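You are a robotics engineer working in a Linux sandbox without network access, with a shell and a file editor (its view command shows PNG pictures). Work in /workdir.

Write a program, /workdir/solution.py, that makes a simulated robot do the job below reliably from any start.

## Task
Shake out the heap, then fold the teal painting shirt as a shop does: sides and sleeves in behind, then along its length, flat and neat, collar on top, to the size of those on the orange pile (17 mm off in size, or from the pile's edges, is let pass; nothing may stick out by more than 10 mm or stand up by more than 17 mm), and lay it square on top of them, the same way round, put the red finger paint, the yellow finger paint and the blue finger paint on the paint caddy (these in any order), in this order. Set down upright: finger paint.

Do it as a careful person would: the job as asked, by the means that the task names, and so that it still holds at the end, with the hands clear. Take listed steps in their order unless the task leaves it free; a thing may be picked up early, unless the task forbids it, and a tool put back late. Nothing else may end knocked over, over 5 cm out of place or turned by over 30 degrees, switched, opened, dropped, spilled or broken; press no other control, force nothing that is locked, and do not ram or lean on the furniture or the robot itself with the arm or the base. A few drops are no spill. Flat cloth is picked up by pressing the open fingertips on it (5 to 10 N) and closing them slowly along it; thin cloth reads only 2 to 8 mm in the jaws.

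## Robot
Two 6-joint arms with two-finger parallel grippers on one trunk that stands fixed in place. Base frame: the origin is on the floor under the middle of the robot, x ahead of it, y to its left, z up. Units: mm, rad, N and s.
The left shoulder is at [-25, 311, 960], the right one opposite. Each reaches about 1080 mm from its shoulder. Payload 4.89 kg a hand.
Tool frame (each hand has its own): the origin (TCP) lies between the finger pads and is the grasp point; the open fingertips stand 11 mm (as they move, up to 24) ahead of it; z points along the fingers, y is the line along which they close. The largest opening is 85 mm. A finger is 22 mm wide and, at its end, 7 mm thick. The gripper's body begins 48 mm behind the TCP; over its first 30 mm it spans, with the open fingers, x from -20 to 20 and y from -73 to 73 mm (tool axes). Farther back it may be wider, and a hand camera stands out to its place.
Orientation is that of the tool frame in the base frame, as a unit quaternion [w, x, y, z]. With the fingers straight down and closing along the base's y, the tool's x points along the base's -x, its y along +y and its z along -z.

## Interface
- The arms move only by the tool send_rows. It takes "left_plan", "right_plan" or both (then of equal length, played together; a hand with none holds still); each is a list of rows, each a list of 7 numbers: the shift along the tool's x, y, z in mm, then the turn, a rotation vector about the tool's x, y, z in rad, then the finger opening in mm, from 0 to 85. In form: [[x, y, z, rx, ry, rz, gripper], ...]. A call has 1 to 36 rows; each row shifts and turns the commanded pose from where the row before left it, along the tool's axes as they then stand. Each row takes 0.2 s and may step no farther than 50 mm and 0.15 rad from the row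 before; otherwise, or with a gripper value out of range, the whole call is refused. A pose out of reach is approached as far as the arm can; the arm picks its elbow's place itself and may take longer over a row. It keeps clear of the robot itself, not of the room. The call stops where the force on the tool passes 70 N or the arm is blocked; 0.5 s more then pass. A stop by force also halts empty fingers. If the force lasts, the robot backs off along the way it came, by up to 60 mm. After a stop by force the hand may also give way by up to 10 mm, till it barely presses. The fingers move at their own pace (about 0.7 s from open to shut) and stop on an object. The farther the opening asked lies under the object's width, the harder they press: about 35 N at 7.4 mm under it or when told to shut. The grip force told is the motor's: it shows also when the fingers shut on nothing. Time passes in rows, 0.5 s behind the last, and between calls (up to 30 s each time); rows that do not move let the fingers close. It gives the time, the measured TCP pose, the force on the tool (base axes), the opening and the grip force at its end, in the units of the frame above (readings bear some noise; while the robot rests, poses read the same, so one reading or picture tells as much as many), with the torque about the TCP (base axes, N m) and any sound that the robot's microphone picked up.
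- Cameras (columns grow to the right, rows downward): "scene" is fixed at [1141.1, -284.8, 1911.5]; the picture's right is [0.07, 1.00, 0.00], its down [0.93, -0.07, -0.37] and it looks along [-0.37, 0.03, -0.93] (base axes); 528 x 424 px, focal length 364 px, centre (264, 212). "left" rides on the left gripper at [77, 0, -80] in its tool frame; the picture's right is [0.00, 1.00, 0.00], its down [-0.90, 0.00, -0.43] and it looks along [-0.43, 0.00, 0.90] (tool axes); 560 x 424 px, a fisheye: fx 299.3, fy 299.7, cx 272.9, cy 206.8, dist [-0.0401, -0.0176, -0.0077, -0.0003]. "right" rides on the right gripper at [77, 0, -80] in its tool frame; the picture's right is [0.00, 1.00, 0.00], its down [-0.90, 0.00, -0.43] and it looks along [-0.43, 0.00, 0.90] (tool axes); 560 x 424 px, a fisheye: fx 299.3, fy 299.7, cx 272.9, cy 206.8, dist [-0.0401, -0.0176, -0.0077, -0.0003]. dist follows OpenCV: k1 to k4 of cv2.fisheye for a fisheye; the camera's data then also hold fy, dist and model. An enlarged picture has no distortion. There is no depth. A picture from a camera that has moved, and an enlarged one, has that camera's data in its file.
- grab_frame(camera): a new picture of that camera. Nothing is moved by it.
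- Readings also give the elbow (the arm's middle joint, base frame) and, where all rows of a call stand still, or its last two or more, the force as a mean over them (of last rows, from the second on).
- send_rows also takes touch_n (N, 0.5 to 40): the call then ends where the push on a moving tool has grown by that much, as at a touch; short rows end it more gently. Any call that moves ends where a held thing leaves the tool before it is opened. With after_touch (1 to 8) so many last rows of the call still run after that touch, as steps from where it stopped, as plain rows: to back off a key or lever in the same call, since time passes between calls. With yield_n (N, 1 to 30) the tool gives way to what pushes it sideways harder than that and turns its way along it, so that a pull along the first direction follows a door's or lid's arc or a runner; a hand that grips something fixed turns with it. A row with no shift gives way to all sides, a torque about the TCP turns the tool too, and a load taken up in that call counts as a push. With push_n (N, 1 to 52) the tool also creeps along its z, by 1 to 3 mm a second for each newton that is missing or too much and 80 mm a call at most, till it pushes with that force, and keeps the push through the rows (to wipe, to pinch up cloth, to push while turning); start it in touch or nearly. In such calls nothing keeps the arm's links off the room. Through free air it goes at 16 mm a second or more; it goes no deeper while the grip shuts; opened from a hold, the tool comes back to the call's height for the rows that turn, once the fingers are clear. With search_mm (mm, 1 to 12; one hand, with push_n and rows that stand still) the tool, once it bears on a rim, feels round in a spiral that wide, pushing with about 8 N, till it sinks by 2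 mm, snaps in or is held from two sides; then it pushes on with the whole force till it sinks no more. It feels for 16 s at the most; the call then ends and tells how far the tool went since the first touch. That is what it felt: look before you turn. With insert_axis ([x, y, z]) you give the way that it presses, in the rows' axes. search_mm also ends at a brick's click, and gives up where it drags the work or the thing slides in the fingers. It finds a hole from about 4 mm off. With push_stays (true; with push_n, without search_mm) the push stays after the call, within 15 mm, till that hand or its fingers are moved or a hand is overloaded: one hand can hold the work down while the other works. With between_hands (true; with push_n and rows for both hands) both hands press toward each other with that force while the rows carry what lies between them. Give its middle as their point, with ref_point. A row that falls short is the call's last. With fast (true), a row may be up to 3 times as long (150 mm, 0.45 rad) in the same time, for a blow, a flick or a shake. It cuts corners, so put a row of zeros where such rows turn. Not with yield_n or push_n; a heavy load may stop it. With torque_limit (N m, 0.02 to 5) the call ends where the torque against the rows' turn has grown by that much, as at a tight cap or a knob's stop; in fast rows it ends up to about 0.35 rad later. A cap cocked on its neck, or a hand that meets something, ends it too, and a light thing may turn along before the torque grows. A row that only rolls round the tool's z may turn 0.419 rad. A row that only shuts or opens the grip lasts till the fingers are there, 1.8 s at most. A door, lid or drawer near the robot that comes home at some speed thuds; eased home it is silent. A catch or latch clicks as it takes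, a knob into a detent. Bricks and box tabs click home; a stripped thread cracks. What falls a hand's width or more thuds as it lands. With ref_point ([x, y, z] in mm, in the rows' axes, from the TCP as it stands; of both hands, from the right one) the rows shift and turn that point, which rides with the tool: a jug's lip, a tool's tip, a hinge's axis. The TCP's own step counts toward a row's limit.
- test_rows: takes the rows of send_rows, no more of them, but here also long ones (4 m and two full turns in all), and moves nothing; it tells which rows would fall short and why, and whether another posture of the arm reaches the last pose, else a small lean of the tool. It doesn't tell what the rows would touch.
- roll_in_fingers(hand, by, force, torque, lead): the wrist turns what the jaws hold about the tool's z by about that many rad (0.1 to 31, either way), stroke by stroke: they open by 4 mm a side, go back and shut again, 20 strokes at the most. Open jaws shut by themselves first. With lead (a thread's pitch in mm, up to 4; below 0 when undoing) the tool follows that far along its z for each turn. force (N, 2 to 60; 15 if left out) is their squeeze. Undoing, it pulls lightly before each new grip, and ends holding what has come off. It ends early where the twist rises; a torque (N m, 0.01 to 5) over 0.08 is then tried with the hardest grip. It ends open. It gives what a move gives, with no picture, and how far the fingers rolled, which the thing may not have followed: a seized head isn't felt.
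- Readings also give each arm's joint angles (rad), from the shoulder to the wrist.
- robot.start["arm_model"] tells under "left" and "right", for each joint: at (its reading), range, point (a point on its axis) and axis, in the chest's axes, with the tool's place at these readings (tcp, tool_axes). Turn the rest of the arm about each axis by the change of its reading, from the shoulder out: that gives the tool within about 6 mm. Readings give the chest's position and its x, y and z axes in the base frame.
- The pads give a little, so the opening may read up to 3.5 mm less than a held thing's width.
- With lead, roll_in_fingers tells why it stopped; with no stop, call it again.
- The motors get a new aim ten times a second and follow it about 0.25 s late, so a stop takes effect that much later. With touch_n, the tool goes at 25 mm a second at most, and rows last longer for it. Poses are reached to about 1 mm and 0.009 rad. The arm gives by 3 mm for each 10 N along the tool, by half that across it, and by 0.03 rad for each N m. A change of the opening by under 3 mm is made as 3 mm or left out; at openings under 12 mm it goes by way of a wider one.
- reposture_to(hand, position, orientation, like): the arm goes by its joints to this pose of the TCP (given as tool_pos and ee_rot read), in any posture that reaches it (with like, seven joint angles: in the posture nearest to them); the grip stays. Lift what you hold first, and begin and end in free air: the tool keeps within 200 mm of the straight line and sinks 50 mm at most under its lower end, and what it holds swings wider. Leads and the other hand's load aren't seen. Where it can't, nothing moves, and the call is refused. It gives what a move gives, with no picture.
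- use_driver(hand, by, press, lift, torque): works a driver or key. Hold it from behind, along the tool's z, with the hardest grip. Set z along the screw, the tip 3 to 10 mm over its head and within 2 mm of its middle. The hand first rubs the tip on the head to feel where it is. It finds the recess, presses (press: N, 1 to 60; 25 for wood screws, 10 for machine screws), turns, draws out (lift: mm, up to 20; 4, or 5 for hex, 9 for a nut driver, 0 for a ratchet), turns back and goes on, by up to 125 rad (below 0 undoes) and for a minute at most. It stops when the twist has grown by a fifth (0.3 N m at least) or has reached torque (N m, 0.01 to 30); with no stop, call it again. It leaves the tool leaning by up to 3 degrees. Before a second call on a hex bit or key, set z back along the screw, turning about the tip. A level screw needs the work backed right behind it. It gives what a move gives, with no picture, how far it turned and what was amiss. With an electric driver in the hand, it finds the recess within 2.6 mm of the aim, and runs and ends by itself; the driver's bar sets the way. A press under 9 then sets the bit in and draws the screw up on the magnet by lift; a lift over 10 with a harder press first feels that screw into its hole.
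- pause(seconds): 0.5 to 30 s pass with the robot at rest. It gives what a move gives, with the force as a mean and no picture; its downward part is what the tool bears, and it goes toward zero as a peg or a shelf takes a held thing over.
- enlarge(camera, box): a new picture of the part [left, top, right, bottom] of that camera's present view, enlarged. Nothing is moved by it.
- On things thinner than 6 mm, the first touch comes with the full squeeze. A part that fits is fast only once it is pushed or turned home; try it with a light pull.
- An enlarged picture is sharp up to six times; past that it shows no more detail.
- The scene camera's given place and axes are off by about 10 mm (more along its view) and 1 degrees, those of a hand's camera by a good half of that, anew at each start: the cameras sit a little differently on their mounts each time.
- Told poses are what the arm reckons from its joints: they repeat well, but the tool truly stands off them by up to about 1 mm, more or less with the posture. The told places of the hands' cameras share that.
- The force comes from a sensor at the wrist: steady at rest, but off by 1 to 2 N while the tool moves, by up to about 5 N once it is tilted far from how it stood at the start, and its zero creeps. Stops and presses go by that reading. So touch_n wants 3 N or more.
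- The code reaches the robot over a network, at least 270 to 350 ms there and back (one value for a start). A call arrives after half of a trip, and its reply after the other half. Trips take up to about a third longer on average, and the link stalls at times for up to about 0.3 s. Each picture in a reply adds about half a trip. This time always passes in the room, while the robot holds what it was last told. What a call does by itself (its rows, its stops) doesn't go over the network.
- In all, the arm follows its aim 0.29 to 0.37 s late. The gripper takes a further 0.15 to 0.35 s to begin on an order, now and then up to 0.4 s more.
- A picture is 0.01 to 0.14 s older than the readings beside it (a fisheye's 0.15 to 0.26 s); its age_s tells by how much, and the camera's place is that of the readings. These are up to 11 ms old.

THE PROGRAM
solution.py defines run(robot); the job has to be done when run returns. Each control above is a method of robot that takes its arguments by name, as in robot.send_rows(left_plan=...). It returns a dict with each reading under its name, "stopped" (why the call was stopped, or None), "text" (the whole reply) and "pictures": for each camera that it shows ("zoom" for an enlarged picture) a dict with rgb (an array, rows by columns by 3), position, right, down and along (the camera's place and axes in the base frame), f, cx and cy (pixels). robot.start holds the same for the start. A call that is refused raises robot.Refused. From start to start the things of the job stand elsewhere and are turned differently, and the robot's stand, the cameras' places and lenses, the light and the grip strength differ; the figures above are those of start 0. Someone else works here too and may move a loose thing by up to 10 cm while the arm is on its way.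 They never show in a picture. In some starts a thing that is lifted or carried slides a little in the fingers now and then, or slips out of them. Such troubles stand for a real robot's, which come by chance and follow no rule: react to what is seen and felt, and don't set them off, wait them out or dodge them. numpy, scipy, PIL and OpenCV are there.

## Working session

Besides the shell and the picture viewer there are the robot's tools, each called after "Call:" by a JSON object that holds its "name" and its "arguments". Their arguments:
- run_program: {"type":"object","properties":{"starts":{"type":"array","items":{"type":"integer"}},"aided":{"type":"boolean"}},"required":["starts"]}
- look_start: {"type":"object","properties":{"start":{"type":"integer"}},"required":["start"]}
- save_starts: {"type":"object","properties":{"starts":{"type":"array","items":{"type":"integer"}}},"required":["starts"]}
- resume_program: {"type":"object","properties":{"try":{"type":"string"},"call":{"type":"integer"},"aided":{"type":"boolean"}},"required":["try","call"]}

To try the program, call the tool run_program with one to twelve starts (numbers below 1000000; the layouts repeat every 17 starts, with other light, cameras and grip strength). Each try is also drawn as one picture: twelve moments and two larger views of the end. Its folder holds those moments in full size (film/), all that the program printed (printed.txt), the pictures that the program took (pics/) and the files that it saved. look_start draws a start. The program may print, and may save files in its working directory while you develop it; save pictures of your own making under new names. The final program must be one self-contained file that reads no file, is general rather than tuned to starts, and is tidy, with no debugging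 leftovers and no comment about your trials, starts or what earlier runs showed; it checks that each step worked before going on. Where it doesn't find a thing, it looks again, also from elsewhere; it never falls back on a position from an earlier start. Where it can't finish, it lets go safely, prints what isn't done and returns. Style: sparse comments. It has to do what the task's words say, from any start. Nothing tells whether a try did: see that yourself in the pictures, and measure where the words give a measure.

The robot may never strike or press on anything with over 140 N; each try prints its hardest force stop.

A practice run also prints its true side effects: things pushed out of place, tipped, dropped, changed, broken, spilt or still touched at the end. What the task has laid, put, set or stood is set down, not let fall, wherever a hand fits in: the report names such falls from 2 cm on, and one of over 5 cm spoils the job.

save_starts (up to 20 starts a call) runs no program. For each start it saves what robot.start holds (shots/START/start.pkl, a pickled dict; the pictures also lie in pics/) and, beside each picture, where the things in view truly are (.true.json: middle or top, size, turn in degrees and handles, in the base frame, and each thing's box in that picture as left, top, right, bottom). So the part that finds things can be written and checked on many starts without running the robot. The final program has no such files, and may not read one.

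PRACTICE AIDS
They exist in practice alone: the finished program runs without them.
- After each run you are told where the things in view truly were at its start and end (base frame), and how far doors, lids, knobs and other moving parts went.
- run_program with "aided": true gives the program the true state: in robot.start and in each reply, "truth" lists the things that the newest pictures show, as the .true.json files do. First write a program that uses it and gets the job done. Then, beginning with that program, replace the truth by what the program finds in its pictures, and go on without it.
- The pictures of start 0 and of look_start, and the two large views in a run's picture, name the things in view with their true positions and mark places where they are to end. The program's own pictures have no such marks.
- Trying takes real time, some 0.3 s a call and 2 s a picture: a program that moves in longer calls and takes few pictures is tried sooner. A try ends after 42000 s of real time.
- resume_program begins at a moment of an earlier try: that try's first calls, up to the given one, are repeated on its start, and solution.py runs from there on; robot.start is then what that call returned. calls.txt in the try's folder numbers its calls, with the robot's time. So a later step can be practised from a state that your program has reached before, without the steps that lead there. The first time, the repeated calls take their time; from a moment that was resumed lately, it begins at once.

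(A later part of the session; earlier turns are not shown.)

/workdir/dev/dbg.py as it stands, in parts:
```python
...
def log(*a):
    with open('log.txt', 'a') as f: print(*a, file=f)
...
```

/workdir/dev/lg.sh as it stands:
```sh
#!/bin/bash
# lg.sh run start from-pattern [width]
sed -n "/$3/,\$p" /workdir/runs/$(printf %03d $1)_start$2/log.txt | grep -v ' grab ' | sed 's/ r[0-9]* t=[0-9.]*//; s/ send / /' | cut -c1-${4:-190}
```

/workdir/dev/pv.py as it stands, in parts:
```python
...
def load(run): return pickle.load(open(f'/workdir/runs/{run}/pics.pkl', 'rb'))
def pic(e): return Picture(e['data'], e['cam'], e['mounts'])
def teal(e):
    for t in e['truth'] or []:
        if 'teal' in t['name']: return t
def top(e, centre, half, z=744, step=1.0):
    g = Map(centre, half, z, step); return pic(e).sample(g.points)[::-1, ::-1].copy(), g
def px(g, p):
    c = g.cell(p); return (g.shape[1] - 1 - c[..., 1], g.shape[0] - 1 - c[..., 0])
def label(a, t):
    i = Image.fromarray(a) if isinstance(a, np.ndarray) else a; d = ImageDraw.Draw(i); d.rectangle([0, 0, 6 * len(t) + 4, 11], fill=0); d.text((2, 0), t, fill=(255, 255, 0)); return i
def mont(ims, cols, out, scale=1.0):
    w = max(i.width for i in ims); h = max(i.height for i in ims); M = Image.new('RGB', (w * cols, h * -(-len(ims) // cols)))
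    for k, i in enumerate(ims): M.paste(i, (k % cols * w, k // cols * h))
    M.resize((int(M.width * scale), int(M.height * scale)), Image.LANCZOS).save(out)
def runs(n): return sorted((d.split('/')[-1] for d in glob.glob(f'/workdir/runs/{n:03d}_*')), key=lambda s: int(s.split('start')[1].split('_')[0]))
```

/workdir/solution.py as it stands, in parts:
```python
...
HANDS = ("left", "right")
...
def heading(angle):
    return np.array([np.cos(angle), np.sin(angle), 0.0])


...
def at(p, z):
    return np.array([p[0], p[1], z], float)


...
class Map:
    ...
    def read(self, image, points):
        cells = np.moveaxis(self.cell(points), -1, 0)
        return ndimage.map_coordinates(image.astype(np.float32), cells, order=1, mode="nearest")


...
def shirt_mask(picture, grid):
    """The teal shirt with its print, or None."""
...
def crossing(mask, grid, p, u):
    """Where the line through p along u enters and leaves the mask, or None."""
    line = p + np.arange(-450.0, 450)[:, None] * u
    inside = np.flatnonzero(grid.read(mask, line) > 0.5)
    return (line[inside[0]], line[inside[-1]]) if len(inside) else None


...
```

View /workdir/pics/st.png

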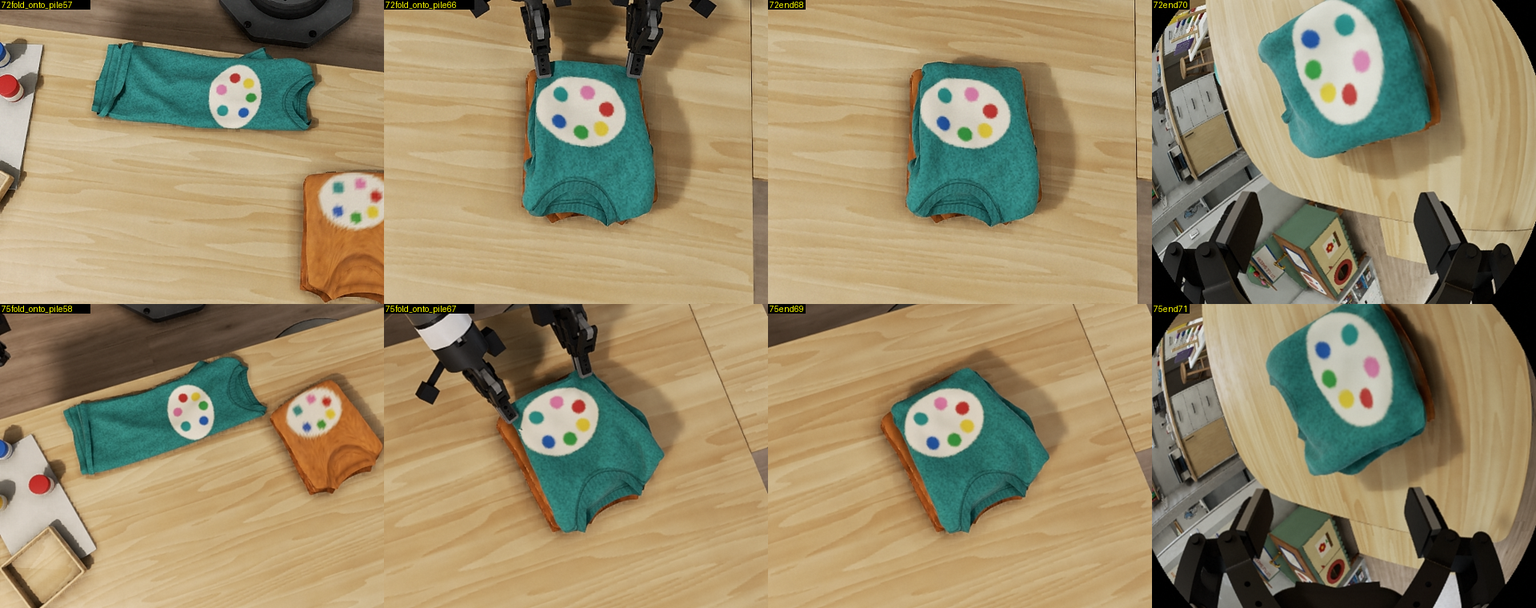

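```bash
cd /workdir && cat > dev/mid.py <<'E'
exec(open('/workdir/dev/pv.py').read())
n = int(sys.argv[1]); ims = []
for r in runs(n):
    es = [e for e in load(r) if e['tag'] == 'fold_sides' and e['zoom']]
    if len(es) < 2: continue
    e = es[1]; H = [e['told'][h][0] + 20 * e['told'][h][1][:, 2] for h in HANDS]; c = np.mean(H, 0) + [60, 0, 0]
    a, g = top(e, c, [150, 260]); im = label(a, r[9:]); d = ImageDraw.Draw(im); T = teal(e); m = shirt_mask(pic(e), g)
    w = []
    for f in (0.05, 0.3, 0.6, 0.95):
        P = at(H[0] + f * (H[1] - H[0]), 744); x = crossing(m, g, P, heading(0)); w.append(round(x[1][0] - P[0]) if x else None)
    C = np.array(T['own_corners'] + [T['neck']])
    print(r[9:], 'w', w, 'h0,h1,t2,t3,n', (C[:, 0] - H[0][0]).round().astype(int).tolist(), 'neck y', round(C[4, 1] - H[0][1]), 'hem y', (C[:2, 1] - H[1][1]).round())
    for k, p in enumerate(list(C) + H):
        x, y = px(g, np.array(p)); d.ellipse([x - 3, y - 3, x + 3, y + 3], fill='red'); d.text((x + 4, y), '0123nLR'[k], fill='white')
    ims.append(im)
mont(ims, 4, '/workdir/pics/st.png', 0.7)
E
python3 dev/mid.py 17; sed -n '/def fold_sides/,/def fold_onto/p' runs/015_start38/solution.py | tail -22; python3 - <<'E'
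exec(open('/workdir/dev/pv.py').read())
print(teal(load('017_start72')[-1]))
E
```

```text
68 w [115, 111, 122, 98] h0,h1,t2,t3,n [54, 40, -23, 100, 80] neck y 28 hem y [28. 15.]
69 w [113, 122, 132, 110] h0,h1,t2,t3,n [33, 59, -12, 79, 89] neck y 32 hem y [46. 17.]
70 w [117, 127, 128, 102] h0,h1,t2,t3,n [1, 52, -38, 91, 87] neck y 23 hem y [12. 15.]
71 w [124, 7, 122, 115] h0,h1,t2,t3,n [44, 59, -36, 103, 64] neck y 36 hem y [31. 21.]
72 w [125, 130, 131, 130] h0,h1,t2,t3,n [32, 53, -35, 114, 86] neck y 13 hem y [  5. -25.]
74 w [122, 119, 142, 128] h0,h1,t2,t3,n [20, 39, -64, 108, 90] neck y 36 hem y [21. 21.]
75 w [129, 131, 133, 129] h0,h1,t2,t3,n [52, 31, -51, 123, 81] neck y 40 hem y [21. 12.]
76 w [122, 50, 133, 100] h0,h1,t2,t3,n [47, 49, -48, 97, 84] neck y 34 hem y [37. 18.]
78 w [123, 123, 143, 80] h0,h1,t2,t3,n [40, 36, -55, 110, 68] neck y 24 hem y [45. 24.]
79 w [120, 131, 142, 115] h0,h1,t2,t3,n [26, 41, 22, 21, -4] neck y 29 hem y [-7. 55.]
82 w [125, 131, 134, 127] h0,h1,t2,t3,n [49, 29, -40, 117, 67] neck y 32 hem y [24. 10.]
        inside = np.array([far - 95, slope * (far - 95) + offset, TABLE]) + (WIDTH / 2 - 92) * np.cross(UP, u)
        shoulder, hem = crossing(mask, grid, inside, u)
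        self.pinch_both([shoulder + self.bite * u, hem - 22 * u], azimuth(u) + np.pi / 2, 30)
        self.hands.check_hold()
        span, near = LENGTH - 24 - self.bite - 22 - 8 - self.slack, self.edge + 12
        ahead = self.rim[self.rim[:, 0] < near + 200]
        top = min(self.right + 60, (ahead[:, 1] + 24 * (ahead[:, 0] > near + 165)).min(initial=np.inf) - 14)
        y = top - 24 - self.bite - 8 - span / 2

        def over(x, height, rows, **options):
            return hold([near + x, y, TABLE + height], 0, span, rows, **options)

        start = self.hands.held(np.pi / 2)
        keys = [start, hold(start[:3] + [0, 15, 50], start[3] - 0.1, start[4], 2),
                hold([near + 110, y + 60, TABLE + 200], 0.6, 320, 7), over(30, 370, 7)]
        self.go(*(path.wait(3) for path in self.carry(keys, 5)))
        self.hands.check_hold()
        keys = [keys[-1], over(40, 335, 2), over(205, self.reversal, 9), over(205, self.reversal - 4, 1),
                over(100, 110, 5, pitch=0.3), over(35, 45, 4, pitch=0.7), over(10, 14, 3, pitch=0.95)]
        self.release(self.carry(keys), 14, [-20, 0, 20])

    def fold_onto_pile(self):
{'name': 'teal painting shirt', 'centre': [924.0, 177.0, 800.0], 'corners': [[1015.0, 268.0, 794.0], [814.0, 234.0, 796.0], [828.0, 97.0, 801.0], [1034.0, 95.0, 797.0]], 'top_z': 828.0, 'own_corners': [[962.0, 245.0, 791.0], [993.0, 136.0, 783.0], [968.0, 237.0, 804.0], [1001.0, 148.0, 802.0]], 'lies_open': 0.25, 'neck': [1030.0, 159.0, 783.0]}
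```

View /workdir/pics/st.png

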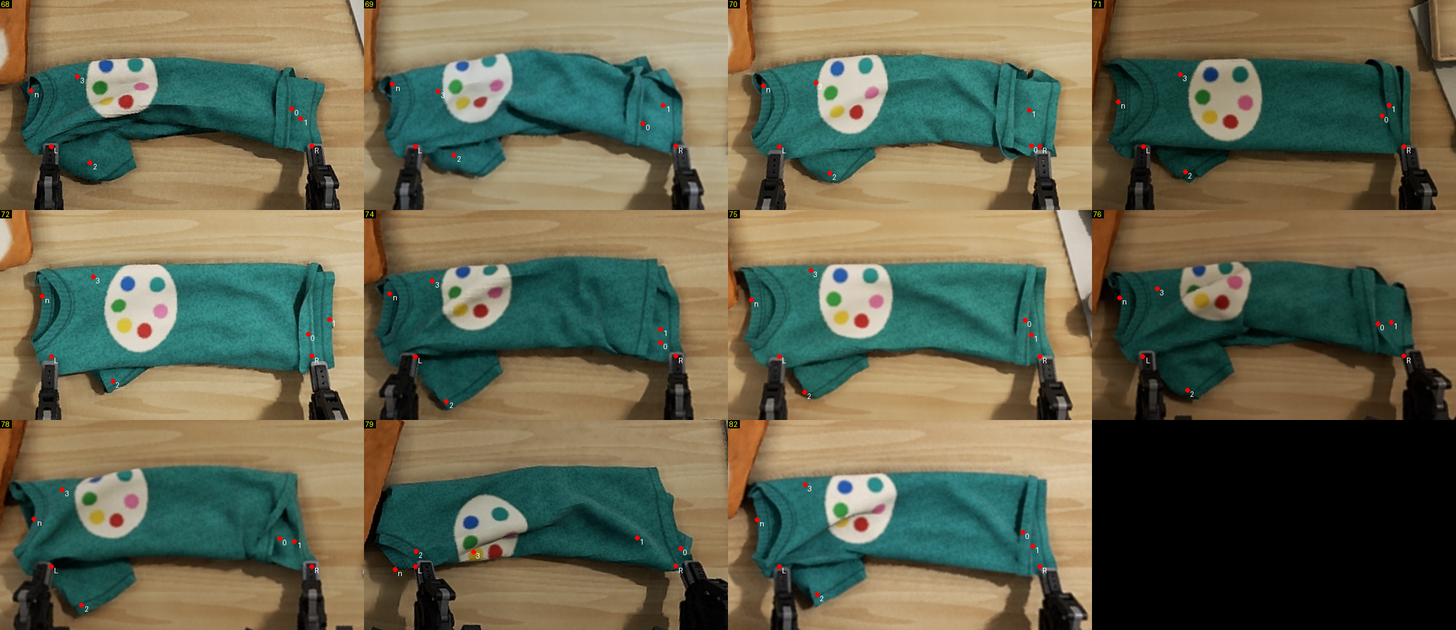

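```bash
cd /workdir && cat > dev/op.py <<'E'
import sys, re, glob
n = int(sys.argv[1])
for d in sorted(glob.glob(f'/workdir/runs/{n:03d}_*'), key=lambda s: int(s.split('start')[1].split('_')[0])):
    out = []; 
    for l in open(d + '/log.txt'):
        if l.startswith('== ') and 'find' not in l: out.append('\n   ' + l[3:].strip()[:12] + ':' if len(sys.argv) > 2 else ' #' + l[3:].strip()[-4:])
        o = re.findall(r'\]o([\d.]+)', l)
        if o and min(map(float, o)) < 12 and out:
            s = '/'.join(x for x in o if float(x) < 12)
            if out[-1] != s: out.append(s)
    print(d.split('start')[1], ' '.join(out))
E
python3 dev/op.py 17; python3 dev/op.py 15; dev/lg.sh 17 82 fold_sides;  dev/lg.sh 17 71 fold_sides
```

```text
68  #rvey  #cuff 3.1  #cuff 3.5  #read 3.1/3.5  #over 4.9/3.1 4.5/2.4  #ides 3.1/2.8 3.1/2.4 2.8/2.4  #pile
69  #rvey  #cuff 3.7 3.3  #cuff 3.7  #read 3.3/3.7  #over 4.1/1.9 4.1/1.5  #ides 4.1/2.2 3.7/2.2  #pile
70  #rvey  #cuff 4.3 2.4  #cuff 3.6  #read 2.4/3.6  #over 4.8/1.9 4.0/1.9  #ides 2.9/2.9 2.4/2.9  #pile
71  #rvey  #cuff 5.0 4.0  #cuff 5.0  #read 4.0/5.0  #over 4.0/5.0 3.6/5.0  #ides 4.0/5.9 3.6/4.0 3.6/3.6  #pile
72  #rvey  #cuff 4.8 4.0  #cuff 3.6  #read 2.8/3.6  #over 3.2/3.6 3.2/2.0  #ides 4.0/3.6 3.6/3.2  #pile 4.0/5.2 3.6/4.4 3.2/4.4
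73  #rvey  #cuff 2.9  #cuff 0.0
74  #rvey  #cuff 2.7  #cuff 4.2  #read 2.7/4.2  #over 4.2/1.9 3.4/1.5  #ides 3.4/2.3 3.0/2.3  #pile
75  #rvey  #cuff 5.6 2.8  #cuff 4.1  #read 2.4/4.1  #over 4.1/5.2 3.6/4.8  #ides 4.3/2.8 4.1/2.4  #pile 6.4/6.9 4.3/4.3
76  #rvey  #cuff 4.9 4.0  #cuff 3.6  #read 2.9/3.6  #over 3.2/2.3  #ides 3.6/2.3 3.2/2.3  #pile
78  #rvey  #cuff 4.3 2.3  #cuff 4.0  #read 2.0/4.0  #over 4.3/3.2 3.2/2.0  #ides 2.9/2.9 2.3/2.3  #pile
79  #rvey  #cuff 2.5  #cuff 2.9  #read 2.5/2.9  #over 4.3/2.2 4.0/2.2  #ides 4.0/2.9 3.6/2.9  #pile
82  #rvey  #cuff 3.2 2.9  #cuff 4.0  #read 2.9/4.0  #over 4.4/4.0 3.6/4.0  #ides 2.9/2.5  #pile
34  #rvey  #cuff 3.2  #cuff 3.6  #read 3.2/3.6  #over 3.2/2.9  #ides
35  #rvey  #cuff 4.8 2.9  #cuff 2.9 3.6  #read 2.5/3.6  #over 3.2/2.9 3.2/2.5  #ides 4.0/2.9 3.6/2.9  #pile 3.6/2.5 2.9/2.5
36  #rvey  #cuff 4.0 2.4  #cuff 2.4 3.6  #read 2.4/3.6  #over
37  #rvey  #cuff 2.8  #cuff 3.7  #read 2.8/3.7  #over 3.1/2.8  #ides 2.8/3.7 2.8/3.1  #pile 6.5/4.0 1.9/3.1
38  #rvey  #cuff 3.5  #cuff 3.2 3.5  #read 2.8/3.5  #over 4.0/4.0 3.5/3.5  #ides 2.8/3.5 2.8/3.2  #pile 6.8/6.5 6.0/5.2
39  #rvey  #cuff 3.1 2.9  #cuff 2.9 4.8  #read 2.9/4.8  #over
40  #rvey  #cuff 5.5 3.1  #cuff 2.9  #read 2.9/2.9  #over 4.8/3.6 4.3/3.6  #ides 2.9/4.3 2.4/4.0  #pile 2.4/4.0 2.4/3.6
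41  #rvey  #cuff 3.1  #cuff 2.9 1.7  #read 2.9/1.2  #over 3.1/4.1 2.9/4.1  #ides 2.4/3.6 2.4/3.1  #pile 3.6/5.3 3.6/2.9
42  #rvey  #cuff 4.5 3.9  #cuff 3.9 3.6 2.4  #read 3.6/2.4  #over
43  #rvey  #cuff 4.4 2.9  #cuff 2.3 3.9  #read 2.1/3.9  #over 4.4/4.4 3.9/3.6  #ides 3.6/3.6 3.1/2.3  #pile 2.3/4.4 2.3/3.6
45  #rvey
47  #rvey  #cuff 3.5 3.2  #cuff 3.5  #read 2.9/3.5  #over 4.8/4.5 4.5/4.0  #ides 4.5/3.2 3.5/2.9  #pile 3.5/8.0 3.2/4.5
== fold_sides
  spots ('left', [656, -325, 744], 'az', 1, 'tilt', 45) ('right', [936, -323, 744], 'az', 1, 'tilt', 15)
48 |l[646,-325,801]F[2,0,-1]o30.4|r[940,-323,804]F[0,2,0]o30.0
49 |l[646,-326,766]F[1,0,8]o30.8|r[940,-322,766]F[0,2,4]o30.0 T[935,-383,760][948,-78,749][708,-29,754][716,-431,741][633,-234,742] 0.71 772
50 |l[646,-326,767]F[2,-1,6]o30.8|r[940,-322,766]F[-2,1,5]o30.0
51 |l[647,-325,767]F[1,2,7]o2.9|r[940,-322,767]F[0,2,6]o2.5 T[943,-371,759][960,-90,749][709,-29,754][713,-432,741][629,-247,742] 0.71 768
   SPARE gap fold_sides 0 3 / 24 [647, -283, 811] [936, -322, 811]
52 |l[538,-48,1129]F[1,0,-1]o2.9|r[539,-420,1129]F[1,2,-1]o2.5 T[502,-406,1073][574,-413,865][552,-102,798][509,-83,971][542,-14,1036] 0.18 1118
54 |l[671,-48,787]F[2,0,-2]o2.9|r[672,-418,788]F[0,3,0]o2.5 T[738,-396,747][718,-410,741][649,-102,751][806,-85,747][756,-16,754] 0.41 791
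56 |l[487,82,959]F[1,0,0]o13.7|r[523,-519,951]F[0,1,-1]o14.4 T[671,-393,747][653,-407,741][580,-97,742][736,-79,749][674,-13,748] 0.4 776
57 |l[487,82,959]F[0,0,0]o13.7|r[519,-528,960]F[0,1,0]o14.4
== fold_onto_pile
TROUBLE the hands are in each other's way
== fold_sides
  spots ('left', [720, -370, 744], 'az', -12, 'tilt', 50) ('right', [970, -372, 744], 'az', -2, 'tilt', 15)
48 |l[709,-368,802]F[0,0,0]o29.7|r[972,-372,803]F[0,0,1]o29.7
49 |l[710,-368,766]F[-1,1,7]o30.0|r[973,-372,767]F[-1,0,8]o30.0 T[972,-440,752][977,-134,798][774,-88,754][749,-459,749][695,-278,742] 0.65 806
50 |l[710,-368,766]F[-1,1,9]o4.0|r[973,-372,768]F[0,1,7]o5.9 T[975,-425,752][978,-141,799][776,-88,754][752,-462,744][692,-289,742] 0.64 813
   SPARE gap fold_sides -2 4 / 24 [701, -325, 833] [965, -392, 834]
51 |l[685,-237,1127]F[0,-1,0]o3.6|r[691,-613,1129]F[0,1,0]o4.0 T[654,-591,1068][752,-575,875][706,-292,790][675,-295,960][691,-205,1033] 0.13 1118
53 |l[725,-241,787]F[1,-1,0]o3.6|r[725,-613,787]F[1,1,2]o3.6 T[785,-582,749][800,-592,741][705,-301,748][844,-294,745][805,-205,754] 0.38 786
55 |l[541,-79,960]F[0,0,1]o13.5|r[573,-686,955]F[0,0,0]o13.5 T[699,-579,748][718,-588,742][624,-304,735][760,-291,744][718,-201,742] 0.4 777
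56 |l[541,-79,960]F[0,0,0]o13.5|r[571,-688,960]F[0,0,0]o13.5
== fold_onto_pile
TROUBLE the hands are in each other's way
```

```bash
cd /workdir && cat > dev/pf.py <<'E'
import sys, re, glob
rows = []
for n in sys.argv[1].split(','):
  for d in sorted(glob.glob(f'/workdir/runs/{int(n):03d}_*')):
    tag = ''; st = None
    for l in open(d + '/log.txt'):
        if l.startswith('== '): tag = l[3:].strip()
        if 'spots' in l: st = dict(tilt=dict(re.findall(r"\('(\w)\w+', [^)]*'tilt', (\d+)", l)), seq=[]); continue
        m = re.findall(r'\|(\w)\[[-\d]+,[-\d]+,(\d+)\]F\[[-\d]+,[-\d]+,([-\d]+)\]o([\d.]+)', l)
        if st and m:
            st['seq'].append({h: (int(z), int(f), float(o)) for h, z, f, o in m})
            s = st['seq']
            if len(s) > 2 and all(v[2] < 12 for v in s[-2].values()):
                for h in s[-2]:
                    if h in s[-1] and h in s[0] and h in s[-3]: rows.append((tag, h, s[-3][h][1] - s[0][h][1], s[-2][h][1] - s[0][h][1], s[-2][h][2], s[-1][h][2], st['tilt'].get(h), round(s[0][h][2]), d.split('start')[1]))
                st = None
for tag in sys.argv[2].split(','):
    for h in 'lr':
        print(tag, h, ' '.join(f'[{r[8]} F{r[2]},{r[3]} t{r[6]} w{r[7]} {r[4]}>{r[5]}]' for r in sorted(rows, key=lambda r: r[5]) if r[0] == tag and r[1] == h))
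E
python3 dev/pf.py 15,17 fold_sides,fold_onto_pile
```

```text
fold_sides l [78 F6,7 t55 w30 2.9>2.3] [40 F6,6 t40 w30 2.9>2.4] [41 F6,7 t45 w30 2.4>2.4] [70 F5,6 t0 w30 2.9>2.4] [37 F6,6 t45 w30 2.8>2.8] [38 F5,6 t25 w30 2.8>2.8] [82 F7,8 t45 w30 2.9>2.9] [43 F7,8 t50 w30 3.6>3.1] [68 F5,4 t45 w30 3.1>3.1] [76 F6,7 t35 w30 3.6>3.2] [74 F7,7 t50 w30 3.4>3.4] [47 F8,8 t15 w30 4.5>3.5] [35 F7,9 t30 w30 4.0>3.6] [71 F7,9 t50 w30 4.0>3.6] [72 F7,8 t0 w30 4.0>3.6] [79 F8,9 t30 w30 4.0>3.6] [69 F7,6 t15 w30 4.1>3.7] [75 F8,7 t10 w30 4.3>4.1]
fold_sides r [69 F6,8 t15 w30 2.2>2.2] [43 F8,7 t0 w30 3.6>2.3] [74 F5,7 t15 w30 2.3>2.3] [76 F5,6 t15 w30 2.3>2.3] [78 F5,6 t30 w30 2.9>2.3] [68 F5,6 t15 w30 2.8>2.4] [75 F6,7 t15 w30 2.8>2.4] [82 F5,6 t15 w30 2.5>2.5] [35 F8,6 t10 w30 2.9>2.9] [47 F8,8 t5 w30 3.2>2.9] [70 F6,6 t0 w30 2.9>2.9] [79 F7,7 t10 w30 2.9>2.9] [37 F7,8 t10 w29 3.7>3.1] [41 F8,7 t25 w30 3.6>3.1] [38 F9,9 t0 w30 3.5>3.2] [72 F6,6 t0 w30 3.6>3.2] [40 F8,6 t5 w30 4.3>4.0] [71 F7,6 t15 w30 5.9>4.0]
fold_onto_pile l [37 F4,6 t45 w44 6.5>1.9] [43 F6,7 t15 w32 2.3>2.3] [40 F4,6 t45 w32 2.4>2.4] [35 F5,6 t10 w32 3.6>2.9] [47 F7,8 t30 w45 3.5>3.2] [41 F4,6 t10 w32 3.6>3.6] [72 F5,6 t35 w56 4.0>3.6] [75 F5,6 t45 w56 6.4>4.3] [38 F5,8 t10 w44 6.8>6.0]
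fold_onto_pile r [35 F5,5 t15 w32 2.5>2.5] [41 F7,8 t15 w32 5.3>2.9] [37 F4,7 t0 w44 4.0>3.1] [40 F5,7 t0 w32 4.0>3.6] [43 F6,9 t15 w32 4.4>3.6] [75 F5,7 t5 w57 6.9>4.3] [72 F6,6 t0 w56 5.2>4.4] [47 F5,9 t0 w44 8.0>4.5] [38 F4,8 t15 w44 6.5>5.2]
```

```bash
cd /workdir && dev/lg.sh 17 73 "== find_free" ; cat > /tmp/v.py <<'E'
exec(open('/workdir/dev/pv.py').read())
ims=[]
for r in ('017_start71','017_start75','017_start82'):
    es=load(r)
    for tag in ('fold_sides','fold_onto_pile'):
        e=[e for e in es if e['tag']==tag and e['zoom']][0]; T=teal(e); c=np.mean(T['own_corners'][:2],0)
        a,g=top(e,c-[20,0,0],[70,190] if tag=='fold_sides' else [100,100],750,0.5 if tag=='fold_sides' else .7); ims.append(label(a,r[-2:]))
mont(ims,2,'/workdir/pics/st.png',0.8)
E
python3 /tmp/v.py
```

```text
== find_free_cuff
22 |r[495,-140,910]F[-2,3,-1]o85.2 T[575,50,851][648,30,1008][589,24,1320][640,32,871][544,13,1087] 0.09 1333
24 |r[574,-160,910]F[-1,3,-1]o85.2 T[573,49,851][648,33,1008][589,24,1320][640,35,871][546,10,1086] 0.09 1333
26 |r[653,-145,909]F[-1,2,-1]o85.2 T[574,49,851][648,33,1008][589,24,1320][639,35,871][545,10,1087] 0.09 1333
28 |r[718,-96,910]F[-1,1,-1]o85.2 T[573,48,851][648,32,1008][589,24,1320][639,35,871][545,10,1086] 0.09 1333
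  -> find_free_cuff [[650.95881852  46.54151157 861.47492027]
 [575.26464584  48.02771164 854.09479718]]
30 |r[657,40,887]F[-1,2,-1]o60.1 T[558,50,852][638,47,1007][589,24,1320][612,64,871][543,4,1088] 0.09 1333
31 stopped in row 1 (right hand): the held thing left the tool; the comma|r[657,40,887]F[-1,1,-1]o0.0 T[568,36,851][639,60,1009][589,24,1320][612,69,869][555,-6,1086] 0.09 1333
   SHORT take_free_cuff [[657, 40, 886]]
TROUBLE an arm was stopped
```

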